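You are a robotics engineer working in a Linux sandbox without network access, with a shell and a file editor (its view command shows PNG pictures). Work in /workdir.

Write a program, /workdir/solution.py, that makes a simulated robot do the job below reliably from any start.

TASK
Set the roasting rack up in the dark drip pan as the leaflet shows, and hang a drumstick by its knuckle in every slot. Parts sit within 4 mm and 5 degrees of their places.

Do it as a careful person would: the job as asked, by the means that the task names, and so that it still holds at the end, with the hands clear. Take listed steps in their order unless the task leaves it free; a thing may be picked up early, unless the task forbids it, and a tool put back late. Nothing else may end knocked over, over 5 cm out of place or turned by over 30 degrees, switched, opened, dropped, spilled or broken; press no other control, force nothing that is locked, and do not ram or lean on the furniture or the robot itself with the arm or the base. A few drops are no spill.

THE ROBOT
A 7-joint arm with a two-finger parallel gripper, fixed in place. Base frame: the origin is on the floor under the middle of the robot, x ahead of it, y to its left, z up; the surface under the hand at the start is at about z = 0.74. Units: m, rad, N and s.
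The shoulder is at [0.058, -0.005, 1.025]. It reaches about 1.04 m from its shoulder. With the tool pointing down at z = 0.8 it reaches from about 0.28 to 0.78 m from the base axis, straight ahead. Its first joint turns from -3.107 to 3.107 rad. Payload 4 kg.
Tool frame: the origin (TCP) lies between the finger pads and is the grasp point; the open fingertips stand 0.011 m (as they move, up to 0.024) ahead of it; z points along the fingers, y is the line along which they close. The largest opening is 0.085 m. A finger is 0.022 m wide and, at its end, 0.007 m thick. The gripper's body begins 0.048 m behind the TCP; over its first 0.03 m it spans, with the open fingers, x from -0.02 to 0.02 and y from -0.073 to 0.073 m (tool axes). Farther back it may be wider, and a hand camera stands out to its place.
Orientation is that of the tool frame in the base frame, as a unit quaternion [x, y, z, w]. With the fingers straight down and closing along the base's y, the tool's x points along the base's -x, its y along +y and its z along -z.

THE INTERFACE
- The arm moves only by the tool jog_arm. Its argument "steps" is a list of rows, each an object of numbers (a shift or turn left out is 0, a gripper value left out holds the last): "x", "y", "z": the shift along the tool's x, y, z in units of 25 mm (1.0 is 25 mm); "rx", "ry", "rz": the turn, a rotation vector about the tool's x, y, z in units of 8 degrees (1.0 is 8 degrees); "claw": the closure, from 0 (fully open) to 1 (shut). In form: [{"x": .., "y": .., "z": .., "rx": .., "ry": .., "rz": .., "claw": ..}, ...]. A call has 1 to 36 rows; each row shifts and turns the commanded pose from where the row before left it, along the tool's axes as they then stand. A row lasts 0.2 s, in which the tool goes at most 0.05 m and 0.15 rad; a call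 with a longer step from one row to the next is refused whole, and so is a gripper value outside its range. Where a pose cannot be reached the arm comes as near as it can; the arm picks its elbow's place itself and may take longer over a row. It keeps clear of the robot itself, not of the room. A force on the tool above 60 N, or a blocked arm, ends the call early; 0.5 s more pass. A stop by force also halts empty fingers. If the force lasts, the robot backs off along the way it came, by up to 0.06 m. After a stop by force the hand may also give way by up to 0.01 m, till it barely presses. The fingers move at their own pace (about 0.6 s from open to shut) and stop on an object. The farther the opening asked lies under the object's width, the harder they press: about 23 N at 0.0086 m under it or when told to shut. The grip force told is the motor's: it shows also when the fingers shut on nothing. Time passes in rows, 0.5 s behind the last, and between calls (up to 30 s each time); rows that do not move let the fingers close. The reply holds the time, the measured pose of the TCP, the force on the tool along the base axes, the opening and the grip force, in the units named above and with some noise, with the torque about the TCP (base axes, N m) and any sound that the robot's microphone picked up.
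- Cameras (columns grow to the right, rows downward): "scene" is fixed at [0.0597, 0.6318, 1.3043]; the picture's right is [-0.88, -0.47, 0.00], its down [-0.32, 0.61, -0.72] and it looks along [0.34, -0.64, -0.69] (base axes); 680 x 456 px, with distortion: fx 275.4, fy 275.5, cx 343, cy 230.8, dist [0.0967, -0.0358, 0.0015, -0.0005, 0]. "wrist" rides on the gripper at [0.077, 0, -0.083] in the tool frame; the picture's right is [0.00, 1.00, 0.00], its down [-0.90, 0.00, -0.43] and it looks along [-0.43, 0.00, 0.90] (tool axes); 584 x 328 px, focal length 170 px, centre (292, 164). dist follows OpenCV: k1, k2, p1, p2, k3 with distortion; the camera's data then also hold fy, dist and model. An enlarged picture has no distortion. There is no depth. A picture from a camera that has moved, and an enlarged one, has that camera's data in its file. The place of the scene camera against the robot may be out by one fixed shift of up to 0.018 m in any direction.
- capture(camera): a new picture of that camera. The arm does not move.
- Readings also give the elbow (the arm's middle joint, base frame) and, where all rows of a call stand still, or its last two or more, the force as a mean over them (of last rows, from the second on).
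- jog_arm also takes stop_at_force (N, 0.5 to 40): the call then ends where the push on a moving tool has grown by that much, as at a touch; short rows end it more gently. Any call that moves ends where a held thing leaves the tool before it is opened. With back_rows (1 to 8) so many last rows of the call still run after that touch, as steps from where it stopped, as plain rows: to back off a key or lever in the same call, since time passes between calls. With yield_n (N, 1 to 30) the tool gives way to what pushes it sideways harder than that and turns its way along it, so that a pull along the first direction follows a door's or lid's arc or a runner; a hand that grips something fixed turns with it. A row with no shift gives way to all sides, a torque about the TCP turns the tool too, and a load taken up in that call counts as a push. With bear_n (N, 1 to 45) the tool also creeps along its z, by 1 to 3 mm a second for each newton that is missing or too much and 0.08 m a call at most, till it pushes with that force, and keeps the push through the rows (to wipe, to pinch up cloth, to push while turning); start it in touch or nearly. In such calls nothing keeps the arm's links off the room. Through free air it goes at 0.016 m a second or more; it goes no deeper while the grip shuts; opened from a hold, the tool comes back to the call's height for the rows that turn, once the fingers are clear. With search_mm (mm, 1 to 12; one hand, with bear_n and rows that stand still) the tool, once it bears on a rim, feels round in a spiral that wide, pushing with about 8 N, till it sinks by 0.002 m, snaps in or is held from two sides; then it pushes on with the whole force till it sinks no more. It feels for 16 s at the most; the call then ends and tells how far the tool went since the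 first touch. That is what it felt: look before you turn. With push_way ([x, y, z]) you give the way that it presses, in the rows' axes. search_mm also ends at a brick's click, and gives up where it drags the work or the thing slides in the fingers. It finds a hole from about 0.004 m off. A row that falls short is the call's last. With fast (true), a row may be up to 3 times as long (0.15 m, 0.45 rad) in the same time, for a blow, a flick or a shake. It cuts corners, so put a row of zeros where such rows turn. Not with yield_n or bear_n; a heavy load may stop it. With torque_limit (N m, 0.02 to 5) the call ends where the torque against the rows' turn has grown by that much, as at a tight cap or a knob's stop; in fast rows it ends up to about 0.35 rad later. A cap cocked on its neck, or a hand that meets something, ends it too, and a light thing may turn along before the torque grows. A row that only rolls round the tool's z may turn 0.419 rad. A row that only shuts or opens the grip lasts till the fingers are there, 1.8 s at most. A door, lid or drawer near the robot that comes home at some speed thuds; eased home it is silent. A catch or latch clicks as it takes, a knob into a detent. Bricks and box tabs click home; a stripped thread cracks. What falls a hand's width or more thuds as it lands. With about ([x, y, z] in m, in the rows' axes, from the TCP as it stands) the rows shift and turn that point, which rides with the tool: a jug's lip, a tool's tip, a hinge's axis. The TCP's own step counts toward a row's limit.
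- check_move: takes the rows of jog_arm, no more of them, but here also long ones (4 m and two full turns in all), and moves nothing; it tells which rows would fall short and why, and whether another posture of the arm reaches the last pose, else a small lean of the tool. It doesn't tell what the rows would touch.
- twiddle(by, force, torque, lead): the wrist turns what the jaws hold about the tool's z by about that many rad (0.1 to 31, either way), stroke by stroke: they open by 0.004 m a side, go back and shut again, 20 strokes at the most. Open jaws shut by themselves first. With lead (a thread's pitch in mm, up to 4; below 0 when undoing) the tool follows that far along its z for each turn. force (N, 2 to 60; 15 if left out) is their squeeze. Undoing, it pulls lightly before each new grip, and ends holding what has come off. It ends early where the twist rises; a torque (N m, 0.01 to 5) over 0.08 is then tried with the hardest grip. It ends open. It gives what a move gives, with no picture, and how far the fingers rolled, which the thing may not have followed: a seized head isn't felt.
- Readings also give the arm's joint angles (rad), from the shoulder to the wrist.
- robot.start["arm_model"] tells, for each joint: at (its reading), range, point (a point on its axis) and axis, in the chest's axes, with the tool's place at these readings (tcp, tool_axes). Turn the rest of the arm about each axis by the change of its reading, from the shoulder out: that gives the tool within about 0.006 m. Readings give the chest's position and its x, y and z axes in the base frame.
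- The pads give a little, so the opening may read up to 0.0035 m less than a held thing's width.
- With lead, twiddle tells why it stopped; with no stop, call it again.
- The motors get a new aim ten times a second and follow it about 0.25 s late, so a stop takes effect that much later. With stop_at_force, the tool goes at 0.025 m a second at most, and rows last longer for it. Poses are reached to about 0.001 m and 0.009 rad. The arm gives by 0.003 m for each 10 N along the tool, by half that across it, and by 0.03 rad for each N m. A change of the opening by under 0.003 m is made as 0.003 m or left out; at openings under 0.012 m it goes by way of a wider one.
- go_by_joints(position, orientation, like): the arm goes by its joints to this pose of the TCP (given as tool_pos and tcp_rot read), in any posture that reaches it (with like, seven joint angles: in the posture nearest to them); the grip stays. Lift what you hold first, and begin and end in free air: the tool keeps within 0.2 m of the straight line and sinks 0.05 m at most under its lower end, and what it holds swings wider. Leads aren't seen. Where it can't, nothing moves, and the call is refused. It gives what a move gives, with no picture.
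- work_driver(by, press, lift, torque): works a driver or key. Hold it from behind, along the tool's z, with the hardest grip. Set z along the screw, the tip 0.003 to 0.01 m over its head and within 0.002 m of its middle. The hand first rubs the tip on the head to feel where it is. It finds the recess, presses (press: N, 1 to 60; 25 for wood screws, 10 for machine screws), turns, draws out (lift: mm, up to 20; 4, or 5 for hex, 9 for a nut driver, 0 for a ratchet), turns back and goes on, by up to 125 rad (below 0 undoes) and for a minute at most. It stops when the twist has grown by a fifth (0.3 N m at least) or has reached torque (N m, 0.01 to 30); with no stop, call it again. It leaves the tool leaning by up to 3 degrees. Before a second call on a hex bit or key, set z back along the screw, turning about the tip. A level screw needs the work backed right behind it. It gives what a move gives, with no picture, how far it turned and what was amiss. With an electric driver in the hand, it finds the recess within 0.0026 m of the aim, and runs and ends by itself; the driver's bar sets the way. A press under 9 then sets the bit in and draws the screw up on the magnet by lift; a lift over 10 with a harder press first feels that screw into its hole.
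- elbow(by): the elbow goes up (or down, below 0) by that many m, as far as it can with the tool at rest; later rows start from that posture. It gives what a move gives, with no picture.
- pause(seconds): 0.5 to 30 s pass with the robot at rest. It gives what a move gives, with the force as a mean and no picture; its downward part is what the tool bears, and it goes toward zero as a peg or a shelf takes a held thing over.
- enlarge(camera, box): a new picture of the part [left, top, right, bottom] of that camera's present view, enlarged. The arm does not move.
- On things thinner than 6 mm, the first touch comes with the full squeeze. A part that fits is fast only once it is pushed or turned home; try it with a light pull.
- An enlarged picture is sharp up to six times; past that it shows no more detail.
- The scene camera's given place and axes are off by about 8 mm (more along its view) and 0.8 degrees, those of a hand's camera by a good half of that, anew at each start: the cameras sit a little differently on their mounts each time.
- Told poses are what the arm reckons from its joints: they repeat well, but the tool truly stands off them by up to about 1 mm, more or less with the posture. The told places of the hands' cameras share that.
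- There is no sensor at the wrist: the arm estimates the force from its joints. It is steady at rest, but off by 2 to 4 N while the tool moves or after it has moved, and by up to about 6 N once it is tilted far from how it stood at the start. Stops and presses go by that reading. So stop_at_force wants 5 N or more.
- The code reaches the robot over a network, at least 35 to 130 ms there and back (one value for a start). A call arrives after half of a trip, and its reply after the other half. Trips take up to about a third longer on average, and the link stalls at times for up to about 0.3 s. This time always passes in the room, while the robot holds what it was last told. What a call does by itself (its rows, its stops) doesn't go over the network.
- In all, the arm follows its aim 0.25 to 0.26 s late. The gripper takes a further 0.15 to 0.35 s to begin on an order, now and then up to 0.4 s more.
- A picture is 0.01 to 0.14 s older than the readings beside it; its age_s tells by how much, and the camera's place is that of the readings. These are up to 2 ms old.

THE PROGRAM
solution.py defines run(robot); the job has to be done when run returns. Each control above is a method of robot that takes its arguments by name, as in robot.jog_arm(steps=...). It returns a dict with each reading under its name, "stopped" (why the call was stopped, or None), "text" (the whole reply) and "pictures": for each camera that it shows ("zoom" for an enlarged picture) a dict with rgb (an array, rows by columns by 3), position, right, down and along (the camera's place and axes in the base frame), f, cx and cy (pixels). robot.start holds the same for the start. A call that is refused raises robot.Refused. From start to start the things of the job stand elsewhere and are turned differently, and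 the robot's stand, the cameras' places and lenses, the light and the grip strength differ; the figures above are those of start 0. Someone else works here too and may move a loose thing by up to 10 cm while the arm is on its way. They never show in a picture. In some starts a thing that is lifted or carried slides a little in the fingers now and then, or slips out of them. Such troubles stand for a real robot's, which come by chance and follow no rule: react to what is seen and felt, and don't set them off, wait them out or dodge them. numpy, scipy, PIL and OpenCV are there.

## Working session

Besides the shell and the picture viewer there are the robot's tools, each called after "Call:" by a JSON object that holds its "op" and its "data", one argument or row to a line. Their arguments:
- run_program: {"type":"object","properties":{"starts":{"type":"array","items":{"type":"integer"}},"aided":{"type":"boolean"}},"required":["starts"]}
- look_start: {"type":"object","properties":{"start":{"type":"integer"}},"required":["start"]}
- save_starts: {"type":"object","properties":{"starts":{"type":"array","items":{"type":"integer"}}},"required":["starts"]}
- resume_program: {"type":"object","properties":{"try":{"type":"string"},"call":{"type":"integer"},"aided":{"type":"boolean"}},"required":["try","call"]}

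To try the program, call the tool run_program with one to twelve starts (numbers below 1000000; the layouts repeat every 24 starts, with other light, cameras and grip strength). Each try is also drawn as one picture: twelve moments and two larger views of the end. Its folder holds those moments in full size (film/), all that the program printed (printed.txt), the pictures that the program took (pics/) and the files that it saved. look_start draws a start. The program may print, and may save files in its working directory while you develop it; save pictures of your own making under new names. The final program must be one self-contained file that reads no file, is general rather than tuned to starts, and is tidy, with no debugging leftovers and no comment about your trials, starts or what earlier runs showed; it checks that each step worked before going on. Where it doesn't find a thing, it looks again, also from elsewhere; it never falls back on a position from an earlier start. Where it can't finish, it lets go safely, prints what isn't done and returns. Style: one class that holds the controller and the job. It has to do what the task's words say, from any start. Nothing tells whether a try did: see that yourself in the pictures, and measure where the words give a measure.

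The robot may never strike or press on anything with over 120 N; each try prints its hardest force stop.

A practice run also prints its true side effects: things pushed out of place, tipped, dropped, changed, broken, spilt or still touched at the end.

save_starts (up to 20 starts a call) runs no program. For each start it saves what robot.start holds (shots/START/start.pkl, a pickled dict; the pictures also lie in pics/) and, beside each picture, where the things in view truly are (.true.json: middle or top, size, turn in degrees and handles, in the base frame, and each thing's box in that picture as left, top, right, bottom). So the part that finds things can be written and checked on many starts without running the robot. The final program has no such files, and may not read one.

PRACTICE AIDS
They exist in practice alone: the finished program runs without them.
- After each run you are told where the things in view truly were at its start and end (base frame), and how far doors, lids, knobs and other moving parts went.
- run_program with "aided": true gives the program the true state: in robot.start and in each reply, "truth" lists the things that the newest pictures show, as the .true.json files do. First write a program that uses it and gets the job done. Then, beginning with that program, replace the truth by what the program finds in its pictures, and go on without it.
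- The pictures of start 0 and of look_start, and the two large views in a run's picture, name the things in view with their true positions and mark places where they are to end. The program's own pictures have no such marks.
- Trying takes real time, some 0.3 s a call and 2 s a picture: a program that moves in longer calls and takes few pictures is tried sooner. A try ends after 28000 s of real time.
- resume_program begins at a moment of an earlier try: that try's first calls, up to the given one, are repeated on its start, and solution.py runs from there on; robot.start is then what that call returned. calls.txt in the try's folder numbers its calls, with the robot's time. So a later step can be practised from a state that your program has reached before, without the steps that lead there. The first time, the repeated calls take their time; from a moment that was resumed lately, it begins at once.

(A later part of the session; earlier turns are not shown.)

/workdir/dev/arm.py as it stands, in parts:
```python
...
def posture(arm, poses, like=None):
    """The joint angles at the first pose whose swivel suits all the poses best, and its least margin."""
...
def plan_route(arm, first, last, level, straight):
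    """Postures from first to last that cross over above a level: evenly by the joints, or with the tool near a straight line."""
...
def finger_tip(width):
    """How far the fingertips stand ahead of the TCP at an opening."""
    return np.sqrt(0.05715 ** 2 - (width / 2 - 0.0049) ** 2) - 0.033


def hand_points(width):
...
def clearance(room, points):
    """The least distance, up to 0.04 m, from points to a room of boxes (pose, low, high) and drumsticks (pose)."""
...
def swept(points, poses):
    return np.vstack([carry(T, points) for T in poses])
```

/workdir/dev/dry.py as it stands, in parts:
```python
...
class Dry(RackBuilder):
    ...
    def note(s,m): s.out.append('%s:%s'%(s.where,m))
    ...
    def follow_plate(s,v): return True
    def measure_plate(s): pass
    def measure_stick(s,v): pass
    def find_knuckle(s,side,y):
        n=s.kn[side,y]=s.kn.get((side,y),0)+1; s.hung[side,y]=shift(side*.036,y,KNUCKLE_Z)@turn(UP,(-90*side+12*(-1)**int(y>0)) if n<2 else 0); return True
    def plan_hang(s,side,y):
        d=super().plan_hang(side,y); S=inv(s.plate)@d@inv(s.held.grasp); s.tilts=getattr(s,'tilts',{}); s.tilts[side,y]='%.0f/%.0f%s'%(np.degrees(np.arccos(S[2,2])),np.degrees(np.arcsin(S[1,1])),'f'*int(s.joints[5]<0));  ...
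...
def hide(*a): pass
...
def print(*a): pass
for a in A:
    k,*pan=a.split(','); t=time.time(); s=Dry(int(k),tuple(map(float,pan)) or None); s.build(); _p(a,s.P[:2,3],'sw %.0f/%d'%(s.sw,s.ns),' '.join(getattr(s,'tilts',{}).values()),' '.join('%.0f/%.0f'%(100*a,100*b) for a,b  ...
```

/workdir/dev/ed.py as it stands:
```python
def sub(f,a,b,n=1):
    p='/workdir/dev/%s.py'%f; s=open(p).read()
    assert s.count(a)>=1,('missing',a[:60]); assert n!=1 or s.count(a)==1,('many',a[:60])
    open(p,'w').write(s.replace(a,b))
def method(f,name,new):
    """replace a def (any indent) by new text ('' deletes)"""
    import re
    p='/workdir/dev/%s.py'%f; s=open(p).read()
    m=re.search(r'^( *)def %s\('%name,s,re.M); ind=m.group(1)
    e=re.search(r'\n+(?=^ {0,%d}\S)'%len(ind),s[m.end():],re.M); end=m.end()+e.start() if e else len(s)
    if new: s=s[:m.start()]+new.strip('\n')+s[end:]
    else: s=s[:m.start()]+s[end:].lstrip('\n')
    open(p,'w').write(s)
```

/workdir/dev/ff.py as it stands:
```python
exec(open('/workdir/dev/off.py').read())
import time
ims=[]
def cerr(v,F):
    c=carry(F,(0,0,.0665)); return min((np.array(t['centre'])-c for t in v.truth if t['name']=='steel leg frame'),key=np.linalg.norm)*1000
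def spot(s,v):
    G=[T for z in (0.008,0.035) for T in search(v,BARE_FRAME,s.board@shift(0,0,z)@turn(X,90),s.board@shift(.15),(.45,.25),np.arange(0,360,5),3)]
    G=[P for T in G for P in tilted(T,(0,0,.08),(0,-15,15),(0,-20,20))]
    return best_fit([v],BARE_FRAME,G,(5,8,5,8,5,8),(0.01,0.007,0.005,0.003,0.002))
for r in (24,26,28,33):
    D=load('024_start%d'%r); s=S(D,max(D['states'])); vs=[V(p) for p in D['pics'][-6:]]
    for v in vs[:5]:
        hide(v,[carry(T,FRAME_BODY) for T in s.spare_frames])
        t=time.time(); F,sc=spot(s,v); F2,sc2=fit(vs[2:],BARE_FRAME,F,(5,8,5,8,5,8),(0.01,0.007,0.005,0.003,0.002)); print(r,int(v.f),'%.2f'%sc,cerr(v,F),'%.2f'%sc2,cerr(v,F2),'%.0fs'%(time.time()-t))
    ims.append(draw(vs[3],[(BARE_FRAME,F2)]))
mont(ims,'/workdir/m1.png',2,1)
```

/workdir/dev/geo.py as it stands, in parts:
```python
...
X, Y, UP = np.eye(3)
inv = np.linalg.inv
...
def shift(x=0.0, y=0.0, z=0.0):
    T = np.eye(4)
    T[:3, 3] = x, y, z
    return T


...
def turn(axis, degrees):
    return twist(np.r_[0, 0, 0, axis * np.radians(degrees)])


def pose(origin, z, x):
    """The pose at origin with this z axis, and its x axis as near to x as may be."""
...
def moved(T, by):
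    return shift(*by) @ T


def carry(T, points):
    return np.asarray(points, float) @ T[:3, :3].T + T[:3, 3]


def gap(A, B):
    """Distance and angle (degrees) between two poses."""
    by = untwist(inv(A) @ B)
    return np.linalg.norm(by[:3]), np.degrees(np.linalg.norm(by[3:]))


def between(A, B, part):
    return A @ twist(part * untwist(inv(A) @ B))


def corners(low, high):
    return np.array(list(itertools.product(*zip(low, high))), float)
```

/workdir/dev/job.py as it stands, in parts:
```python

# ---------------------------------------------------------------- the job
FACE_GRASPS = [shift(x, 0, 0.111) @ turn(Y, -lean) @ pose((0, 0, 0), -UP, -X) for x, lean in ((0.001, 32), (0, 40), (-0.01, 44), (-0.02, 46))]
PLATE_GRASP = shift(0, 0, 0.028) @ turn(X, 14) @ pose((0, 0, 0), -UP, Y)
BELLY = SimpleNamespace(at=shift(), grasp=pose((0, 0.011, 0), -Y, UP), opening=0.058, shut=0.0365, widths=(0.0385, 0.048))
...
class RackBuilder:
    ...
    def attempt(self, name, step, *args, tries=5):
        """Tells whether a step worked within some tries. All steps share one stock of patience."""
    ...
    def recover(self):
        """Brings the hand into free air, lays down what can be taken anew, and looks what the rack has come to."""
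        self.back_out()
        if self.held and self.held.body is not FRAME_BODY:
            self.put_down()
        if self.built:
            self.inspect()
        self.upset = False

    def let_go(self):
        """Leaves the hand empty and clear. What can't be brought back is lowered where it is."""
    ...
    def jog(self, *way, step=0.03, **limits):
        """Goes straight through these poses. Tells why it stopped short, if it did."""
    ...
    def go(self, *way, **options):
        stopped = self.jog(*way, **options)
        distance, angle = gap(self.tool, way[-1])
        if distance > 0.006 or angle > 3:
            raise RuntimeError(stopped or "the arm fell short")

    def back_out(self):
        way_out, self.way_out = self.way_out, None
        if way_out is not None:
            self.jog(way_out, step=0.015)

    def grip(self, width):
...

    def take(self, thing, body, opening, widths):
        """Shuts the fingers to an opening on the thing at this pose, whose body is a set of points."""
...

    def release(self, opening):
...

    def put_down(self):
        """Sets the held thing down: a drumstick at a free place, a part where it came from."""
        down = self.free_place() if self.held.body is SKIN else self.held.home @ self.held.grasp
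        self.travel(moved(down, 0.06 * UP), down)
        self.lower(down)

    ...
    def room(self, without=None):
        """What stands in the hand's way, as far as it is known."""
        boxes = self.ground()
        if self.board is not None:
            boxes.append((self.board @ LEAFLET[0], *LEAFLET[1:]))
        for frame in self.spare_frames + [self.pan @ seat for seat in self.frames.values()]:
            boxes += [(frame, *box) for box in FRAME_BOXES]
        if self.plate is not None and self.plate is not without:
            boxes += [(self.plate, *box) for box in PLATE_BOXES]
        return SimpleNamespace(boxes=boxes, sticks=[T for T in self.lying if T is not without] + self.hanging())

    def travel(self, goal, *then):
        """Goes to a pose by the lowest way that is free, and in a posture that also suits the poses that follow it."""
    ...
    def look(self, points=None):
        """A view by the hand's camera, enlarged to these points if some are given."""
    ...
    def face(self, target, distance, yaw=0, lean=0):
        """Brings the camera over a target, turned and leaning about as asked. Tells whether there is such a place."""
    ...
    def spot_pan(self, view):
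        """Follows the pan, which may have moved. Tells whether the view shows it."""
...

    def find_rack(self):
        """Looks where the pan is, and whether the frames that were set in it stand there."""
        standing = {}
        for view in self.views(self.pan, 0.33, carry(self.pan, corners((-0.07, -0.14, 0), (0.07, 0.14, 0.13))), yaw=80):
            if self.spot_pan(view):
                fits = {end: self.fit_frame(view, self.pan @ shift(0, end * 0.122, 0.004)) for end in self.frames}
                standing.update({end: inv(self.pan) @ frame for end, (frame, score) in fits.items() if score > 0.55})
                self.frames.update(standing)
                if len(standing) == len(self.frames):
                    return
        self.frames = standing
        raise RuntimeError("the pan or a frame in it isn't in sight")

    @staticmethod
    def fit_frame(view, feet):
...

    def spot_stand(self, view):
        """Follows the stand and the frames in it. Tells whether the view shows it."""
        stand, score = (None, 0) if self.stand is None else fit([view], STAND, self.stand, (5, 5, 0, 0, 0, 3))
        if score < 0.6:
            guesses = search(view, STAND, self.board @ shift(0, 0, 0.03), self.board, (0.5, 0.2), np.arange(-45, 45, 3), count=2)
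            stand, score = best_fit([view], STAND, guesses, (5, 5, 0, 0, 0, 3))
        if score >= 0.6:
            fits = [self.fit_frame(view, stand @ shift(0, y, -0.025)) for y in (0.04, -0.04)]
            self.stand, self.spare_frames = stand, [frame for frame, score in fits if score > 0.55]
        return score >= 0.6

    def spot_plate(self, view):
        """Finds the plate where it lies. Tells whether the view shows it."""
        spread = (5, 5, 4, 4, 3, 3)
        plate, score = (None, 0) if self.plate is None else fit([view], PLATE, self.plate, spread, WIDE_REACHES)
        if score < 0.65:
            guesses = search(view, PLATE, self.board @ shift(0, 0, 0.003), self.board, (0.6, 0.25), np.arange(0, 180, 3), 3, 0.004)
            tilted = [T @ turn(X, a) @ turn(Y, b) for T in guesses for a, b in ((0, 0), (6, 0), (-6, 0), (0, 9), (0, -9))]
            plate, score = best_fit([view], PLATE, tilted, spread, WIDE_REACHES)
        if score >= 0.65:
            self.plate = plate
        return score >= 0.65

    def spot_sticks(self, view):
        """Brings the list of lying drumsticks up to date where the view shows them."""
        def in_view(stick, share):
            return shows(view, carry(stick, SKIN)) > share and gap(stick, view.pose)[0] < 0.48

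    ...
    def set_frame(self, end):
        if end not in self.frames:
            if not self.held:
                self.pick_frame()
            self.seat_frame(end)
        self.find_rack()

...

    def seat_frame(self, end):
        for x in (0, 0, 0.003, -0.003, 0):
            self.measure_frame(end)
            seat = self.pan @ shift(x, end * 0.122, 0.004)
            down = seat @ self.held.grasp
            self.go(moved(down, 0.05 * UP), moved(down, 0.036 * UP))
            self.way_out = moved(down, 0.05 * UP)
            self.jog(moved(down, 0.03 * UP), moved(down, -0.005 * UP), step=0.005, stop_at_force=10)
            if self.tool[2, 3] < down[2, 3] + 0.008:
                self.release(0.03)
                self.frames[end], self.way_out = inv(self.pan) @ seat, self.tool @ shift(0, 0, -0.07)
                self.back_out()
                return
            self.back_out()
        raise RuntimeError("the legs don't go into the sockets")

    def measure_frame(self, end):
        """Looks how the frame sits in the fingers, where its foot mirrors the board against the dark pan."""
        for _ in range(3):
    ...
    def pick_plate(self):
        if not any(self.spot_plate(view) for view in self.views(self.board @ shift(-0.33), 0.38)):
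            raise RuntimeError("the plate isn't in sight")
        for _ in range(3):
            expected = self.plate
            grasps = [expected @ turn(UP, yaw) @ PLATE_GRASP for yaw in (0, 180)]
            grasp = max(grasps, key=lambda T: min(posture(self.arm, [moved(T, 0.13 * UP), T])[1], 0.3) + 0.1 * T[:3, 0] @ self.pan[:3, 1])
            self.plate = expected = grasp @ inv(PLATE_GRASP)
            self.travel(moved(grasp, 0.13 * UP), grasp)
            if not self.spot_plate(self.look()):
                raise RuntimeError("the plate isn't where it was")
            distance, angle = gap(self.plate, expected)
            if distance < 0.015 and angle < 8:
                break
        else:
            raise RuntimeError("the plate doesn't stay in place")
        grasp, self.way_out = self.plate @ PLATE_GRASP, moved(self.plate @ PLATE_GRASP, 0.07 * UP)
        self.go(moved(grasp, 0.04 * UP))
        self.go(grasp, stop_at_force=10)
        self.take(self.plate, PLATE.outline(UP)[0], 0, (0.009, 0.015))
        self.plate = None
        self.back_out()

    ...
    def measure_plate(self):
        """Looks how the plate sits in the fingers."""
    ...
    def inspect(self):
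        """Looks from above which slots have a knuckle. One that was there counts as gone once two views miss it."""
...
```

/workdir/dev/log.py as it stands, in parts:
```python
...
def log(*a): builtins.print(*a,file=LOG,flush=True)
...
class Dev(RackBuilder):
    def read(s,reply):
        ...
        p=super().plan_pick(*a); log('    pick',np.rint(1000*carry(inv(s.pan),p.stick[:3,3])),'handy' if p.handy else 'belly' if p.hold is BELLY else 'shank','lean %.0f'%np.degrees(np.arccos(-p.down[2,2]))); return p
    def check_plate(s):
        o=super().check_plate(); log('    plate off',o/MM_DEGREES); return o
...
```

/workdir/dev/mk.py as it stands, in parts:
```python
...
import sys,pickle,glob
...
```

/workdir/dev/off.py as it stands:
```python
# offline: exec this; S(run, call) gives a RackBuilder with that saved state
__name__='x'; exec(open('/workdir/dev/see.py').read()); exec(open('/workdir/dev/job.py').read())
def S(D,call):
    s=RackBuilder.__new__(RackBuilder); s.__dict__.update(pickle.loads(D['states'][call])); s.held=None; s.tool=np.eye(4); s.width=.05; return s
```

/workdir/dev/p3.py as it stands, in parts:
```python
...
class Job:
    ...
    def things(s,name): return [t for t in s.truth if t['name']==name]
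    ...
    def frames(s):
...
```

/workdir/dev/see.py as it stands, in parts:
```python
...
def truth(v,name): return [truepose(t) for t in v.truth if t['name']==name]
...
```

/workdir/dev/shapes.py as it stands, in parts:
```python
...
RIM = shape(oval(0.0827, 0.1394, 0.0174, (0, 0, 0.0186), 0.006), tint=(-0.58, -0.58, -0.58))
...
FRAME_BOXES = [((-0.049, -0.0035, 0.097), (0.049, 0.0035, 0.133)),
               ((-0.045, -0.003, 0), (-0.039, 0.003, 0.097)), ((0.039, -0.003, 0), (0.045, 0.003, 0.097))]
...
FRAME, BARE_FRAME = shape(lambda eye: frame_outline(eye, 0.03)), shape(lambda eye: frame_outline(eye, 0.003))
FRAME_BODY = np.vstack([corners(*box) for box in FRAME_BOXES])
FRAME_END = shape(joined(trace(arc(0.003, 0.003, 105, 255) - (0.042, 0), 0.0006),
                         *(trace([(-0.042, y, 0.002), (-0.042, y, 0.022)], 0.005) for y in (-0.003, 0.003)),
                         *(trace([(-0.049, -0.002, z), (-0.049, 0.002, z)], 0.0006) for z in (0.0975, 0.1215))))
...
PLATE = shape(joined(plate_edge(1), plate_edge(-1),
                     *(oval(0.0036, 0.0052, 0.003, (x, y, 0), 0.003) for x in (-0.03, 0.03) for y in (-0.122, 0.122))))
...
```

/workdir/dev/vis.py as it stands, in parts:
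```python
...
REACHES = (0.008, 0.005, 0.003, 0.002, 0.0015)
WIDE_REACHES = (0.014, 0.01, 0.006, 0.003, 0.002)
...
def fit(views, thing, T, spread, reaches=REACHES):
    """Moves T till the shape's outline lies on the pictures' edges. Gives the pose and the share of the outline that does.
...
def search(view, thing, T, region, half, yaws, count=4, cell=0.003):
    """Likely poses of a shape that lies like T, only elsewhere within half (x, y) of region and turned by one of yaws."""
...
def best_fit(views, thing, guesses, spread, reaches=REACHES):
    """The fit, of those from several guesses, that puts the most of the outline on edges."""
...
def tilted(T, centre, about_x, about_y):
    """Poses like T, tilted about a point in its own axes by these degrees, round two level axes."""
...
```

```bash
cd /workdir && python - <<'EOF'
s=open('dev/ff.py').read()
s=s.replace("F2,sc2=fit(vs[2:],BARE_FRAME,F,(5,8,5,8,5,8),(0.01,0.007,0.005,0.003,0.002));","F2,sc2=fine(vs[2:],F);")
s=s.replace("for r in (24","""def fine(vs,F):
    for tilt,reaches in ((12,WIDE_REACHES),(4,REACHES)):
        F,sc=best_fit(vs,BARE_FRAME,tilted(F,(0,0,.08),(0,-tilt,tilt),(0,-tilt,tilt)),(10,15,10,10,10,10),reaches)
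    return F,sc
for r in (24""")
open('dev/ff.py','w').write(s)
EOF
python dev/ff.py
```

```text
24 169 0.95 [0.24 0.2  8.09] 0.62 [0.32 0.84 3.88] 3s
24 169 0.54 [-20.47  -6.64   8.76] 0.50 [-17.39  -2.36   1.07] 3s
24 332 0.79 [ 1.41  1.74 10.17] 0.62 [0.32 0.84 3.86] 3s
24 276 0.82 [1.21 0.36 8.89] 0.62 [0.31 0.84 3.86] 3s
24 286 0.66 [-4.47  4.54 18.14] 0.62 [0.28 0.85 3.76] 3s
26 169 0.94 [-10.93  11.01 -21.27] 0.46 [-1.66 -0.9  -0.85] 3s
26 169 0.98 [-2.78  0.02 -9.66] 0.46 [-1.67 -0.89 -0.81] 3s
26 341 0.69 [-1.29 -3.66 13.49] 0.47 [-1.73 -0.88 -0.25] 3s
26 293 0.62 [-1.54 -1.51  0.05] 0.47 [-1.73 -0.89 -0.17] 3s
26 293 0.72 [-4.36 -3.97 13.84] 0.47 [-1.66 -0.89 -0.97] 3s
28 169 0.85 [-3.84  4.84 -8.76] 0.68 [ 0.08 -0.08  0.16] 3s
28 169 0.98 [-0.83 -0.46 -0.37] 0.67 [ 0.07 -0.1   0.19] 3s
28 339 0.72 [ 3.12 -1.7  15.32] 0.67 [ 0.07 -0.1   0.19] 3s
28 291 0.85 [ 0.73 -0.55  3.47] 0.68 [ 0.08 -0.08  0.16] 3s
28 290 0.75 [-0.26 -1.44  5.92] 0.68 [ 0.07 -0.08  0.22] 3s
33 169 0.96 [ 0.62 -2.11  3.1 ] 0.54 [1.64 0.57 6.1 ] 3s
33 169 0.47 [46.19 37.97 -8.65] 0.27 [48.49 44.14 -2.66] 2s
33 336 0.67 [ 1.6  -1.85  0.3 ] 0.60 [ 0.62 -0.01  0.13] 2s
33 280 0.71 [ 2.2  -1.01  9.71] 0.60 [ 0.67 -0.02 -0.02] 2s
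33 289 0.61 [-2.47  0.91  3.27] 0.60 [0.59 0.1  0.41] 3s
```

View /workdir/m1.png

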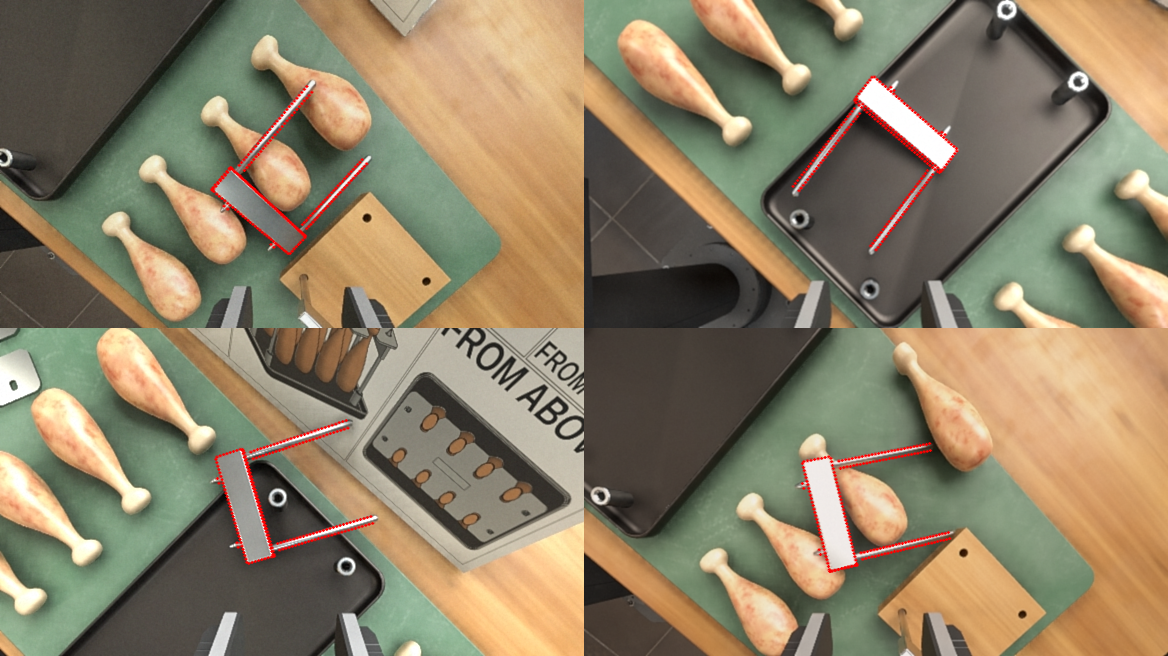

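```bash
cd /workdir && cat > /tmp/e7.py <<'EOF'
import sys,re; sys.path.insert(0,'/workdir/dev')
from ed import *
s=open('/workdir/dev/job.py').read()
s=re.sub(r'FACE_GRASPS = .*\n','''def face_grasp(x, lean):
    """A frame's bar taken by its faces, from above."""
    return SimpleNamespace(grasp=shift(x, 0, 0.111) @ turn(Y, -lean) @ pose((0, 0, 0), -UP, -X), beyond=0.0, widths=(0.004, 0.01))


def edge_grasp(x, lean, way):
    """A frame's bar taken by its edges, with the very tips of the fingers; they go on beyond that if there is room."""
    depth = (0.002 - 0.011 * abs(np.sin(np.radians(lean)))) / np.cos(np.radians(lean)) - finger_tip(FRAME_OPENING)
    grasp = shift(x, 0, 0.1095) @ turn(UP, lean) @ pose((0, depth, 0), Y, way * X)
    return SimpleNamespace(grasp=grasp, beyond=0.012, widths=(0.021, 0.028))


FRAME_OPENING = 0.034
FRAME_HOLDS = [*itertools.starmap(face_grasp, ((0.001, 32), (0, 40), (-0.01, 44), (-0.02, 46))),
               *(edge_grasp(x, lean, way) for lean in (0, 15, -15, 30, -30, 42, -42) for x in (0, 0.011, -0.011) for way in (1, -1))]
''',s)
s=s.replace("# ---------------------------------------------------------------- the job\n","# ---------------------------------------------------------------- the job\n\n")
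open('/workdir/dev/job.py','w').write(s)
sub('shapes','FRAME_BODY = np.vstack([corners(*box) for box in FRAME_BOXES])','FRAME_BODY = np.vstack([np.linspace(*corners(*box).reshape(4, 2, 3).swapaxes(0, 1), 4).reshape(-1, 3) for box in FRAME_BOXES])')
sub('job','''            boxes += [(frame, *box) for box in FRAME_BOXES]
''','''            boxes += [(frame, *box) for box in FRAME_BOXES if frame is not without]
''')
sub('job','''        if self.built:
            self.inspect()
        self.upset''','''        if self.built:
            self.inspect()
        elif self.stand is not None and len(self.frames) < 2:
            self.find_rack()
        self.upset''')
method('job','find_rack','''
    def find_rack(self):
        """Looks where the pan is and which frames stand in it. Those that were set there have to."""
        standing = {}
        for view in self.views(self.pan, 0.33, carry(self.pan, corners((-0.07, -0.14, 0), (0.07, 0.14, 0.13))), yaw=80):
            if self.spot_pan(view):
                fits = {end: self.fit_frame(view, self.pan @ shift(0, end * 0.122, 0.004)) for end in (1, -1)}
                standing.update({end: inv(self.pan) @ frame for end, (frame, score) in fits.items() if score > 0.55})
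                self.frames.update(standing)
                if len(standing) == len(self.frames):
                    return
        self.frames = standing
        raise RuntimeError("the pan or a frame in it isn't in sight")
''')
sub('job','''            fits = [self.fit_frame(view, stand @ shift(0, y, -0.025)) for y in (0.04, -0.04)]
            self.stand, self.spare_frames = stand, [frame for frame, score in fits if score > 0.55]
        return score >= 0.6
''','''            places = [stand @ shift(0, y, -0.025) for y in (0.04, -0.04)]
            self.stand, self.spare_frames = stand, [frame for frame in places if self.fit_frame(view, frame)[1] > 0.55]
        return score >= 0.6

    def find_fallen_frame(self):
        """Looks over the board for a frame that lies there, and closely at it from several sides. Gives its pose, or None."""
        standing = [carry(T, FRAME_BODY) for T in self.spare_frames + [self.pan @ seat for seat in self.frames.values()]]
        for view in (view for x in (0.15, 0.35, -0.1) for view in self.views(self.board @ shift(x), 0.36)):
            self.spot_sticks(view)
            hide(view, standing)
            flat = [self.board @ shift(0, 0, z) @ turn(X, 90) for z in (0.008, 0.035)]
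            guesses = [T for F in flat for T in search(view, BARE_FRAME, F, self.board @ shift(0.1), (0.5, 0.25), np.arange(0, 360, 5), 3)]
            guesses = [T for F in guesses for T in tilted(F, FRAME_MIDDLE, (0, -15, 15), (0, -20, 20))]
            frame, score = best_fit([view], BARE_FRAME, guesses, (5, 8, 5, 8, 5, 8), (0.01, *REACHES[:4]))
            if score > 0.7:
                middle = pose(carry(frame, FRAME_MIDDLE), UP, self.board[:3, 0])
                views = list(self.views(middle, 0.22, carry(middle, corners((-0.08, -0.08, 0), (0.08, 0.08, 0)))))
                for tilt, reaches in ((12, WIDE_REACHES), (4, REACHES), (0, REACHES)):
                    guesses = tilted(frame, FRAME_MIDDLE, {0, -tilt, tilt}, {0, -tilt, tilt})
                    frame, score = best_fit(views, BARE_FRAME, guesses, (10, 15, 10, 10, 10, 10), reaches)
                if score > 0.4:
                    return frame
        return None
''')
sub('shapes','FRAME_BODY = ','FRAME_MIDDLE = (0, 0, 0.08)\nFRAME_BODY = ')
sub('job','self.pick_frame()','self.pick_frame(end)')
method('job','pick_frame','''
    def pick_frame(self, end):
        """Takes a frame: one that has fallen first, else one from the stand."""
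        self.grip(FRAME_OPENING)
        views = self.views(self.board @ shift(0.22), 0.36)
        all_there = any(self.spot_stand(view) and len(self.spare_frames) + len(self.frames) >= 2 for view in views)
        fallen = None if all_there else self.find_fallen_frame()
        self.spare_frames += [] if fallen is None else [fallen]
        frame, hold = self.plan_frame(end, self.spare_frames if fallen is None else [fallen])
        grasp, stand = frame @ hold.grasp, self.stand
        self.travel(grasp @ shift(0, 0, -0.07), grasp, moved(grasp, 0.05 * UP))
        if fallen is None:
            still = self.spot_stand(self.look(carry(stand, corners((-0.06, -0.06, -0.03), (0.06, 0.06, 0.11)))))
            frame = self.stand @ inv(stand) @ frame
        else:
            still = fit([self.look()], BARE_FRAME, frame, (2, 2, 2, 2, 2, 2), REACHES[1:])[1] > 0.4
        if not still or gap(frame @ hold.grasp, grasp)[0] > 0.012:
            raise RuntimeError("the frame isn't where it was")
        grasp, self.way_out = frame @ hold.grasp, self.tool
        self.go(grasp @ shift(0, 0, -0.045))
        self.jog(grasp @ shift(0, 0, hold.beyond), step=0.015, stop_at_force=8)
        depth = (inv(grasp) @ self.tool)[2, 3]
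        if depth < -0.006:
            raise RuntimeError("something is in the fingers' way")
        self.take(self.tool @ inv(hold.grasp @ shift(0, 0, depth)), FRAME_BODY, 0, hold.widths)
        self.spare_frames = [T for T in self.spare_frames if gap(T, frame)[0] > 0.02]
        self.way_out = moved(self.tool, (0.045 if fallen is None else 0.09) * UP)
        self.back_out()

    def plan_frame(self, end, frames):
        """Which of these frames to take and how, so that the hand has room and reach both there and at the sockets."""
        hand, plans = hand_points(FRAME_OPENING), []
        for hold, frame, yaw in itertools.product(FRAME_HOLDS, frames, (0, 180)):
            room, ways = self.room(without=frame), []
            for T in (frame @ turn(UP, yaw) @ hold.grasp, self.pan @ shift(0, end * 0.122, 0.004) @ hold.grasp):
                ways.append([moved(T, 0.05 * UP), T, T @ shift(0, 0, -0.03), T @ shift(0, 0, -0.07)])
            margin = min(posture(self.arm, way)[1] for way in ways)
            if margin > 0.03:
                points = swept(hand, ways[0] + ways[1])
                bumps = clearance(SimpleNamespace(boxes=[], sticks=room.sticks), points) + 0.006
                free = min(clearance(SimpleNamespace(boxes=room.boxes, sticks=[]), points) + 0.004, bumps)
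                if free > 0 and clearance(room, swept(hand[hand[:, 2] < -0.03], ways[0] + ways[1])) > 0.004:
                    plans.append((min(margin, 0.12) / 30 + min(bumps, 0.008) / 2 - 0.00002 * len(plans), frame @ turn(UP, yaw), hold))
        if not plans:
            raise RuntimeError("no frame is in reach")
        return max(plans, key=lambda plan: plan[0])[1:]
''')
method('job','seat_frame','''
    def seat_frame(self, end):
        for x, y in ((0, 0), (0, 0), (0.003, 0), (-0.003, 0), (0, 0.004), (0, -0.004)):
            self.hold_over_pan(end)
            seat = self.pan @ shift(x, y + end * 0.122, 0.004)
            down = seat @ self.held.grasp
            self.jog(moved(down, 0.045 * UP), moved(down, 0.034 * UP))
            self.way_out = moved(down, 0.045 * UP)
            self.go(moved(down, 0.032 * UP))
            self.jog(moved(down, -0.005 * UP), step=0.005, stop_at_force=10)
            if self.tool[2, 3] < down[2, 3] + 0.008:
                self.release(self.width + 0.02)
                self.frames[end], self.way_out = inv(self.pan) @ seat, self.tool @ shift(0, 0, -0.07)
                self.back_out()
                return
            self.back_out()
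        raise RuntimeError("the legs don't go into the sockets")
''')
method('job','measure_frame','''
    def hold_over_pan(self, end):
        """Brings the frame to where one foot shows against the dark pan. Looks at it, and whether the pan has stayed."""
        for last in (False, True):
            self.travel(self.pan @ shift(-0.043, 0.02, 0.06) @ self.held.grasp, self.pan @ shift(0, end * 0.122) @ self.held.grasp)
            self.measure_frame()
            view = self.look()
            hide(view, [carry(self.tool @ inv(self.held.grasp), corners(*box)) for box in FRAME_BOXES])
            seen, score = fit([view], RIM, self.pan, (3, 3, 0, 0, 0, 0.5))
            if last or score > 0.5 and gap(seen, self.pan)[0] < 0.003:
                return
            self.find_rack()

    def measure_frame(self):
        """Looks how the frame sits in the fingers."""
        frame = self.tool @ inv(self.held.grasp)
        if self.width > 0.015:
            slid = [frame @ shift(0, y) @ turn(UP, yaw) for y in (0, -0.005, 0.005) for yaw in (0, -6, 6)]
            frame, score = best_fit([self.look(carry(frame, FRAME_BODY))], BARE_FRAME, slid, (3, 3, 0.5, 0.5, 0.3, 3), REACHES[1:])
        else:
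            view = self.look(carry(frame, corners((-0.06, -0.01, -0.035), (-0.045, 0.01, 0.125))))
            view.free[2:-2, 2:-2] = 1
            slid = [frame @ shift(0, 0, 0.11 - drop) @ turn(Y, pitch) @ shift(0, 0, -0.11)
                    for drop in np.arange(0, 0.037, 0.002) for pitch in (0, -1.5, 1.5, -3, 3, -5, 5, -7, 7, -9, 9, -12, 12)]
            frame, score = best_fit([view], FRAME_END, slid, (2, 0.5, 1, 0.2, 1, 0), (0.003, 0.002, 0.001, 0.0007))
        if score > 0.45:
            self.held.grasp = inv(frame) @ self.tool
''')
sub('dry','''    def measure_plate(s): pass''','''    def measure_plate(s): pass
    def measure_frame(s): pass
    def find_rack(s): s.face(s.P,.33,80)
    def plan_frame(s,*a):
        f,h=super().plan_frame(*a); s.note('hold%d'%[x is h for x in FRAME_HOLDS].index(True)); return f,h''')
sub('dry','*s.out[:4]','*s.out[:6]')
sub('log','''    def check_plate(s):''','''    def plan_frame(s,*a):
        f,h=super().plan_frame(*a); log('    hold',[x is h for x in FRAME_HOLDS].index(True),np.rint(1000*carry(inv(s.pan),f[:3,3]))); return f,h
    def check_plate(s):''')
EOF
python /tmp/e7.py; python - <<'EOF'
s=open('/workdir/dev/ff.py').read()
s=s.replace("for v in vs[:5]:","for v in vs[:1]:").replace("    ims.append(draw","""    s.spare_frames.append(F2); s.spot_sticks(V(D['pics'][-6]))
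    for end in (1,-1):
        t=time.time()
        try:
            f,h=s.plan_frame(end,[F2]); i=[x is h for x in FRAME_HOLDS].index(True)-4; G=f@h.grasp
            print('   end',end,'lean',(0,15,-15,30,-30,42,-42)[i//6],'x',i%6//2,'way',i%2,'clear %.1f'%(1000*clearance(s.room(without=F2),carry(G,hand_points(.034)))),G[:3,2],len(s.lying),'%.0fs'%(time.time()-t))
        except RuntimeError as e: print('   ',end,e)
        s.frames={1:shift(0,.122,.004)}; s.spare_frames=[F2]
    ims.append(draw""")
open('/workdir/dev/ff.py','w').write(s)
EOF
python dev/ff.py; python dev/dry.py 3 0,.57,.36 11 1| cut -c1-400
```

```text
24 169 0.95 [0.24 0.2  8.09] 0.62 [0.32 0.84 3.88] 3s
    1 no frame is in reach
    -1 no frame is in reach
26 169 0.94 [-10.93  11.01 -21.27] 0.46 [-1.66 -0.9  -0.85] 3s
   end 1 lean 0 x 0 way 0 clear 4.7 [-0.15  0.03 -0.99] 8 1s
   end -1 lean 15 x 0 way 0 clear 4.7 [-0.35  0.2  -0.92] 8 1s
28 169 0.85 [-3.84  4.84 -8.76] 0.68 [ 0.08 -0.08  0.16] 3s
   end 1 lean 0 x 2 way 0 clear 3.3 [ 0.07  0.11 -0.99] 8 1s
   end -1 lean 30 x 1 way 0 clear -1.5 [ 0.2  -0.39 -0.9 ] 8 1s
33 169 0.96 [ 0.62 -2.11  3.1 ] 0.54 [1.64 0.57 6.1 ] 3s
    1 no frame is in reach
    -1 no frame is in reach
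3 | [0.55 0.34] | sw 101/138 | 10/-50f 10/-10 10/-10 16/0 10/-20 10/-20 10/-20 22/-1 | -1/14 0/15 -2/18 0/17 0/14 -5/14 -12/14 0/17 0/17 -4/14 -11/13 | 26s | set_frame+1:hold4 | set_frame-1:hold1
0,.57,.36 | [0.57 0.36] | sw 148/169 | 10/-40f 10/-10 10/-10 16/0 10/-40 10/-30 10/-20 | -1/15 0/16 -2/18 0/11 0/14 -5/14 -12/14 0/21 -4/14 -11/14 | 27s | set_frame+1:hold4 | set_frame-1:hold12 | hang-1+84:there is no free way | hang+1+84:there is no free way | hang+1-84:no drumstick is in reach | hang+1-84:no drumstick is in reach
11 | [0.54 0.35] | sw 99/137 | 10/-50f 10/-10 10/-10 16/0 10/-20 10/-20 10/-10 22/-1 | -1/15 0/15 0/18 0/14 0/14 -5/14 -12/14 0/14 0/14 -4/14 -11/13 | 25s | set_frame+1:hold4 | set_frame-1:hold1
1 | [0.49 0.27] | sw 98/137 | 10/-50f 10/-10 10/-10 16/21 10/-30 10/-20 10/-10 22/-1 | 0/15 -1/15 -0/18 0/10 0/14 -5/14 -12/14 0/14 0/10 -4/14 -11/13 | 28s | set_frame+1:hold0 | set_frame-1:hold0
```

```bash
cd /workdir && python - <<'EOF'
s=open('/workdir/dev/ff.py').read()
s=s.replace("    for end in (1,-1):","""    o=[]; hand=hand_points(.034); room=s.room(without=F2)
    print('   normal',F2[:3,1]@s.pan[:3,:3],'x',F2[:3,0]@s.pan[:3,:3],'bar',1000*carry(inv(s.pan)@F2,(0,0,.11)),[int(1000*min(gap(T,A)[0] for A in s.lying)) for T in truth(vs[0],'chicken drumstick')])
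    for (i,h),yaw in itertools.product(enumerate(FRAME_HOLDS),(0,180)):
        T=F2@turn(UP,yaw)@h.grasp; W=[moved(T, 0.05 * UP), T, T @ shift(0, 0, -0.03), T @ shift(0, 0, -0.07)]
        if T[2,2]<-.3: o.append([i,1000*clearance(SimpleNamespace(boxes=[],sticks=room.sticks),swept(hand,W)),1000*clearance(SimpleNamespace(boxes=room.boxes,sticks=[]),swept(hand,W)),1000*clearance(room,swept(hand[hand[:,2]<-.03],W)),posture(s.arm,W)[1]])
    if r in(24,33): print(np.array(sorted(o,key=lambda x:-x[1])[:7]))
    for end in (1,-1):""")
open('/tmp/ff2.py','w').write(s)
EOF
python /tmp/ff2.py
```

```text
24 169 0.95 [0.24 0.2  8.09] 0.62 [0.32 0.84 3.88] 3s
   normal [0.37 0.03 0.93] x [ 0.93  0.03 -0.37] bar [237.74   2.88  17.88] [1, 1, 2, 2, 1, 2, 2, 1]
[[ 44.    -4.78 -14.96 -14.96  -2.47]
 [ 45.    -4.78 -25.74 -25.74  -2.47]
 [ 36.    -8.81  24.36  34.98   0.53]
 [ 37.    -8.81  24.36  34.98   0.53]
 [ 24.   -10.5   23.82  34.41   0.53]
 [ 25.   -10.5   10.71  10.71   0.53]
 [ 32.   -10.65  -3.4   -3.4   -1.93]]
    1 no frame is in reach
    -1 no frame is in reach
26 169 0.94 [-10.93  11.01 -21.27] 0.46 [-1.66 -0.9  -0.85] 3s
   normal [0.13 0.09 0.99] x [-0.98 -0.13  0.14] bar [-36.15   2.97  11.86] [1, 1, 1, 2, 1, 2, 2, 2]
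   end 1 lean 0 x 0 way 0 clear 4.7 [-0.15  0.03 -0.99] 8 1s
   end -1 lean 15 x 0 way 0 clear 4.7 [-0.35  0.2  -0.92] 8 1s
28 169 0.85 [-3.84  4.84 -8.76] 0.68 [ 0.08 -0.08  0.16] 3s
   normal [ 0.02 -0.13  0.99] x [ 0.87 -0.48 -0.08] bar [-58.91  95.21  18.38] [1, 1, 1, 2, 2, 2, 2, 2]
   end 1 lean 0 x 2 way 0 clear 3.3 [ 0.07  0.11 -0.99] 8 1s
   end -1 lean 30 x 1 way 0 clear -1.5 [ 0.2  -0.39 -0.9 ] 8 1s
33 169 0.96 [ 0.62 -2.11  3.1 ] 0.54 [1.64 0.57 6.1 ] 3s
   normal [0.22 0.15 0.96] x [ 0.83 -0.55 -0.1 ] bar [197.73   6.61  28.5 ] [2, 1, 1, 1, 1, 1, 1, 95]
[[44.   -4.99 -3.46 -3.46 -0.8 ]
 [45.   -4.99 -3.46 -3.46 -0.8 ]
 [32.   -7.42 -3.5  -3.5  -0.65]
 [33.   -7.42 -3.5  -3.5  -0.65]
 [40.   -8.96 -3.49 -3.49 -0.74]
 [41.   -8.96 -3.49 -3.49 -0.74]
 [36.   -9.48 20.95 20.95 -0.31]]
    1 no frame is in reach
    -1 no frame is in reach
```

```bash
cd /workdir && cat > /tmp/e8.py <<'EOF'
import sys,re; sys.path.insert(0,'/workdir/dev')
from ed import *
s=open('/workdir/dev/job.py').read()
a=s.index('def face_grasp'); b=s.index('PLATE_GRASP =')
s=s[:a]+'''def by_faces(x, lean):
    """A frame held by the faces of its bar, from above."""
    grasp = shift(x, 0, 0.111) @ turn(Y, -lean) @ pose((0, 0, 0), -UP, -X)
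    return SimpleNamespace(grasp=grasp, opening=0.034, beyond=0.0, widths=(0.004, 0.01), handy=True)


def by_edges(x, lean, way):
    """A frame held by the edges of its bar with the very tips of the fingers, which go on beyond that if there is room."""
    depth = (0.002 - 0.011 * abs(np.sin(np.radians(lean)))) / np.cos(np.radians(lean)) - finger_tip(0.034)
    grasp = shift(x, 0, 0.1095) @ turn(UP, lean) @ pose((0, depth, 0), Y, way * X)
    return SimpleNamespace(grasp=grasp, opening=0.034, beyond=0.012, widths=(0.021, 0.028), handy=True)


def by_leg(x, z, roll, way):
    """A frame held by a leg, which serves only to bring it into the open."""
    grasp = shift(x, 0, z) @ turn(UP, roll) @ pose((0, 0.002 - finger_tip(0.017), 0), Y, way * UP)
    return SimpleNamespace(grasp=grasp, opening=0.017, beyond=0.008, widths=(0.003, 0.009), handy=False)


FRAME_HOLDS = [*itertools.starmap(by_faces, ((0.001, 32), (0, 40), (-0.01, 44), (-0.02, 46))),
               *(by_edges(x, lean, way) for lean in (0, 15, -15, 30, -30, 42, -42) for x in (0, 0.011, -0.011) for way in (1, -1)),
               *(by_leg(x, z, roll, way) for z in (0.08, 0.065, 0.05, 0.035) for x in (0.042, -0.042) for roll in (0, 20, -20)
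                 for way in (1, -1))]
FRAME_LAID = shift(0, 0.07, 0.005) @ turn(UP, 180) @ turn(X, -90)
'''+s[b:]
open('/workdir/dev/job.py','w').write(s)
sub('job','''        self.grip(FRAME_OPENING)
        views''','''        views''')
sub('job','''        grasp, stand = frame @ hold.grasp, self.stand
''','''        grasp, stand = frame @ hold.grasp, self.stand
        self.grip(hold.opening)
''')
sub('job','''        self.way_out = moved(self.tool, (0.045 if fallen is None else 0.09) * UP)
        self.back_out()
''','''        self.way_out = moved(self.tool, (0.045 if fallen is None else 0.1) * UP)
        self.back_out()
        if not hold.handy:
            self.held.home = self.pan @ FRAME_LAID
            self.put_down(0.13)
            raise RuntimeError("it lay badly and has been laid down anew")
''')
sub('job','def put_down(self):','def put_down(self, height=0.06):')
sub('job','self.travel(moved(down, 0.06 * UP), down)\n        self.lower','self.travel(moved(down, height * UP), down)\n        self.lower')
method('job','plan_frame','''
    def plan_frame(self, end, frames):
        """Which of these frames to take and how, so that the hand has room and reach both there and in the pan."""
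        plans = []
        for (rank, hold), frame, yaw in itertools.product(enumerate(FRAME_HOLDS), frames, (0, 180)):
            places = frame @ turn(UP, yaw), self.pan @ (shift(0, end * 0.122, 0.004) if hold.handy else FRAME_LAID)
            ways = [[moved(T, 0.05 * UP), T, T @ shift(0, 0, -0.03), T @ shift(0, 0, -0.07)] for T in (P @ hold.grasp for P in places)]
            margin = min(posture(self.arm, way)[1] for way in ways)
            if margin > 0.03:
                room, hand = self.room(without=frame), hand_points(hold.opening)
                tips, rest = (swept(points, ways[0] + ways[1]) for points in (hand, hand[hand[:, 2] < -0.03]))
                free = clearance(SimpleNamespace(boxes=[], sticks=room.sticks), tips)
                if clearance(room, tips) > -0.004 and clearance(room, rest) > 0.004:
                    plans.append((1000 * min(free, 0.002) + 60 * min(margin, 0.12) + 4 * hold.handy - 0.02 * rank, places[0], hold))
        if not plans:
            raise RuntimeError("no frame is in reach")
        return max(plans, key=lambda plan: plan[0])[1:]
''')
sub('ff',"print('   end',end,'lean',(0,15,-15,30,-30,42,-42)[i//6],'x',i%6//2,'way',i%2,","print('   end',end,i,h.handy,1000*h.grasp[:3,3],")
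sub('ff',"hand_points(.034)","hand_points(h.opening)")
EOF
python /tmp/e8.py; python dev/ff.py
```

```text
24 169 0.95 [0.24 0.2  8.09] 0.62 [0.32 0.84 3.88] 3s
   end 1 80 False [ 49.54 -20.71  35.  ] clear 4.9 [-0.03  0.   -1.  ] 8 2s
   end -1 80 False [ 49.54 -20.71  35.  ] clear 4.9 [-0.03  0.   -1.  ] 8 1s
26 169 0.94 [-10.93  11.01 -21.27] 0.46 [-1.66 -0.9  -0.85] 3s
   end 1 0 True [  0.   -20.85 109.5 ] clear 4.7 [-0.15  0.03 -0.99] 8 3s
   end -1 6 True [  6.14 -22.92 109.5 ] clear 4.7 [-0.35  0.2  -0.92] 8 3s
28 169 0.85 [-3.84  4.84 -8.76] 0.68 [ 0.08 -0.08  0.16] 3s
   end 1 4 True [-11.   -20.85 109.5 ] clear 3.3 [ 0.07  0.11 -0.99] 8 3s
   end -1 20 True [ 24.45 -23.29 109.5 ] clear -1.5 [ 0.2  -0.39 -0.9 ] 8 3s
33 169 0.96 [ 0.62 -2.11  3.1 ] 0.54 [1.64 0.57 6.1 ] 3s
    1 no frame is in reach
    -1 no frame is in reach
```

```bash
cd /workdir && python - <<'EOF'
s=open('/workdir/dev/ff.py').read()
s=s.replace("for r in (24,26,28,33)","for r in (33,)").replace("    for end in (1,-1):","""    o=[]; hand=hand_points(.017); room=s.room(without=F2)
    print(np.rint(1000*np.array([carry(inv(s.pan),T[:3,3]) for T in s.lying[:]])).tolist(),np.rint(1000*np.array([carry(inv(s.pan),T[:3,3]) for T in truth(vs[0],'chicken drumstick')])).tolist(),1000*carry(inv(s.pan)@F2,[(.042,0,0),(-.042,0,0)]))
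    for (i,h),yaw in itertools.product(enumerate(FRAME_HOLDS),(0,180)):
        T=F2@turn(UP,yaw)@h.grasp; W=[moved(T, 0.05 * UP), T, T @ shift(0, 0, -0.03), T @ shift(0, 0, -0.07)]
        if T[2,2]<-.3 and not h.handy: o.append([i,1000*h.grasp[2,3],1000*clearance(SimpleNamespace(boxes=[],sticks=room.sticks),swept(hand,W)),1000*clearance(SimpleNamespace(boxes=room.boxes,sticks=[]),swept(hand,W)),1000*clearance(room,swept(hand[hand[:,2]<-.03],W)),posture(s.arm,W)[1]])
    print(np.array(sorted(o,key=lambda x:-x[2])[:9]))
    for end in ():""")
open('/tmp/ff2.py','w').write(s)
EOF
python /tmp/ff2.py
```

```text
33 169 0.96 [ 0.62 -2.11  3.1 ] 0.54 [1.64 0.57 6.1 ] 3s
[[214.0, -111.0, 19.0], [214.0, 39.0, 20.0], [206.0, -39.0, 20.0], [-212.0, -112.0, 20.0], [-207.0, -38.0, 20.0], [-208.0, 35.0, 20.0], [-205.0, 114.0, 20.0]] [[-214.0, -112.0, 20.0], [-208.0, -38.0, 20.0], [-209.0, 34.0, 20.0], [-206.0, 113.0, 20.0], [215.0, -112.0, 20.0], [207.0, -40.0, 20.0], [215.0, 38.0, 20.0], [219.0, 135.0, 21.0]] [[289.07  74.01  -2.75]
 [219.33 120.07   5.61]]
[[ 84.    35.    14.3    5.98   8.72  -1.  ]
 [ 85.    35.    14.3  -22.69 -22.69  -1.  ]
 [ 82.    35.    11.35   8.05  30.31  -1.  ]
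 [ 83.    35.    11.35   8.05  10.88  -1.  ]
 [ 86.    35.     4.81   3.21  14.55  -1.19]
 [ 87.    35.     4.81   3.21  14.55  -1.19]
 [ 72.    50.     4.32   9.67  21.59  -0.98]
 [ 73.    50.     4.32 -10.35 -10.35  -0.98]
 [ 70.    50.     0.46  11.74  27.65  -0.98]]
```

```bash
cd /workdir && cat > /tmp/e9.py <<'EOF'
import sys,re; sys.path.insert(0,'/workdir/dev')
from ed import *
method('job','by_leg','''
def by_leg(x, z, roll, lean, way):
    """A frame held by a leg, which serves only to bring it into the open."""
    grasp = shift(x, 0, z) @ turn(UP, roll) @ turn(X, lean) @ pose((0, -0.001 * (lean != 0) + 0.002 - finger_tip(0.017), 0), Y, way * UP)
    return SimpleNamespace(grasp=grasp, opening=0.017, beyond=0.008, widths=(0.003, 0.009), handy=False)
''')
sub('job','-0.001 * (lean != 0) + 0.002 - finger_tip(0.017)','0.001 - finger_tip(0.017)')
s=open('/workdir/dev/job.py').read()
a=s.index('FRAME_HOLDS = '); b=s.index('FRAME_LAID =')
s=s[:a]+'''FRAME_HOLDS = [by_faces(*how) for how in ((0.001, 32), (0, 40), (-0.01, 44), (-0.02, 46))]
FRAME_HOLDS += [by_edges(*how) for how in itertools.product((0, 15, -15, 30, -30, 42, -42), (0, 0.011, -0.011), (1, -1))]
FRAME_HOLDS += [by_leg(*how) for how in itertools.product((0.075, 0.055, 0.035), (0, 20, -20), (0, 25, -25), (0.042, -0.042), (1, -1))]
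'''+s[b:]
s=s.replace('def by_edges(x, lean, way)','def by_edges(lean, x, way)').replace('def by_leg(x, z, roll, lean, way)','def by_leg(z, lean, roll, x, way)')
open('/workdir/dev/job.py','w').write(s)
sub('job','- 0.02 * rank','- 0.01 * rank')
EOF
python /tmp/e9.py; python dev/ff.py
```

```text
24 169 0.95 [0.24 0.2  8.09] 0.62 [0.32 0.84 3.88] 3s
   end 1 118 False [ 51.74 -20.88  35.  ] clear 5.8 [ 0.03 -0.06 -1.  ] 8 3s
   end -1 118 False [ 51.74 -20.88  35.  ] clear 5.8 [ 0.03 -0.06 -1.  ] 8 3s
26 169 0.94 [-10.93  11.01 -21.27] 0.46 [-1.66 -0.9  -0.85] 3s
   end 1 0 True [  0.   -20.85 109.5 ] clear 4.7 [-0.15  0.03 -0.99] 8 5s
   end -1 6 True [  6.14 -22.92 109.5 ] clear 4.7 [-0.35  0.2  -0.92] 8 4s
28 169 0.85 [-3.84  4.84 -8.76] 0.68 [ 0.08 -0.08  0.16] 3s
   end 1 4 True [-11.   -20.85 109.5 ] clear 3.3 [ 0.07  0.11 -0.99] 8 4s
   end -1 20 True [ 24.45 -23.29 109.5 ] clear -1.5 [ 0.2  -0.39 -0.9 ] 8 4s
33 169 0.96 [ 0.62 -2.11  3.1 ] 0.54 [1.64 0.57 6.1 ] 3s
   end 1 138 False [ 42.   -21.65  42.88] clear 9.2 [ 0.08  0.12 -0.99] 7 2s
   end -1 138 False [ 42.   -21.65  42.88] clear 9.2 [ 0.08  0.12 -0.99] 7 2s
```

```bash
cd /workdir && cat > /tmp/e10.py <<'EOF'
import sys,re; sys.path.insert(0,'/workdir/dev')
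from ed import *
method('job','spot_plate','''
    def spot_plate(self, view):
        """Finds the plate where it lies: on the board, or else on other things. Tells whether the view shows it."""
        spread = (8, 8, 10, 6, 6, 4)
        plate, score = (None, 0) if self.plate is None else fit([view], PLATE, self.plate, spread, WIDE_REACHES)
        for heights, tilts in (((0.003,), (0, 7, -7)), ((0.025, 0.05, 0.085, 0.13), (0, 15, -15, 30, -30))):
            if score < 0.7:
                flat = [self.board @ shift(0, 0, z) for z in heights]
                guesses = [T for F in flat for T in search(view, PLATE, F, self.board, (0.6, 0.25), np.arange(0, 180, 3), 2, 0.004)]
                guesses = [T for F in guesses for T in tilted(F, (0, 0, 0), tilts[:3], tilts)]
                plate, score = best_fit([view], PLATE, guesses, spread, WIDE_REACHES)
        plate, score = fit([view], PLATE, plate, spread)
        if score >= 0.62:
            self.plate = plate
        return score >= 0.62
''')
sub('job','''for view in self.views(self.board @ shift(-0.33), 0.38)):''','''for x in (-0.33, -0.1, 0.2) for view in self.views(self.board @ shift(x), 0.38)):''')
sub('job','''        self.go(moved(grasp, 0.04 * UP))
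        self.go(grasp, stop_at_force=10)''','''        self.go(moved(grasp, 0.04 * self.plate[:3, 2]))
        self.go(grasp, stop_at_force=10)''')
EOF
python /tmp/e10.py; cat > dev/t_drop.py <<'EOF'
rng=np.random.default_rng(int(s.robot.start['pictures']['wrist']['rgb'].sum()))
done=set()
def drop(b,name,part):
    route=plan_route(s.arm,s.joints,posture(s.arm,[b],s.joints)[0],0,True)
    s.travel(between(s.tool,b,part)); log('DROP',name,part,1000*carry(inv(s.pan),s.tool[:3,3]))
    s.release(s.width+0.008); s.robot.pause(seconds=1); s.grip(0.01); s.jog(moved(s.tool,0.06*UP))
    ts=[t for t in s.robot.capture(camera='scene')['truth'] if t['name']==name]
    if ts: t=max(ts,key=lambda t:t['tilt']); print('drop',np.rint(1000*carry(inv(s.pan),t['centre'])),t['tilt'])
    raise RuntimeError('')
h0,p0=s.hold_over_pan,s.seat_plate
def hold(end):
    if end not in done and end==END: done.add(end); drop(s.pan@shift(-0.043,0.02,0.06)@s.held.grasp,'steel leg frame',rng.uniform(0.05,1))
    h0(end)
def seat():
    if 0 not in done:
        done.add(0); s.go(moved(s.tool,(s.pan[2,3]+0.2-s.tool[2,3])*UP)); drop(s.pan@shift(0,0,.18)@(np.eye(4) if (s.tool@inv(s.held.grasp))[:3,1]@s.pan[:3,1]>0 else turn(UP,180))@s.held.grasp,'slotted steel plate',rng.uniform(0.25,0.9))
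    p0()
END=(1,-1)[rng.integers(2)]
s.hold_over_pan,s.seat_plate=hold,seat
ok=all(s.attempt(*a) for a in [("pan", s.survey), ("far", s.set_frame, 1), ("near", s.set_frame, -1), ("plate", s.set_plate)]); s.let_go(); print('OK' if ok else 'FAILED')
EOF
python dev/mk.py log dev/t_drop.py
```

```text
1477 lines
```

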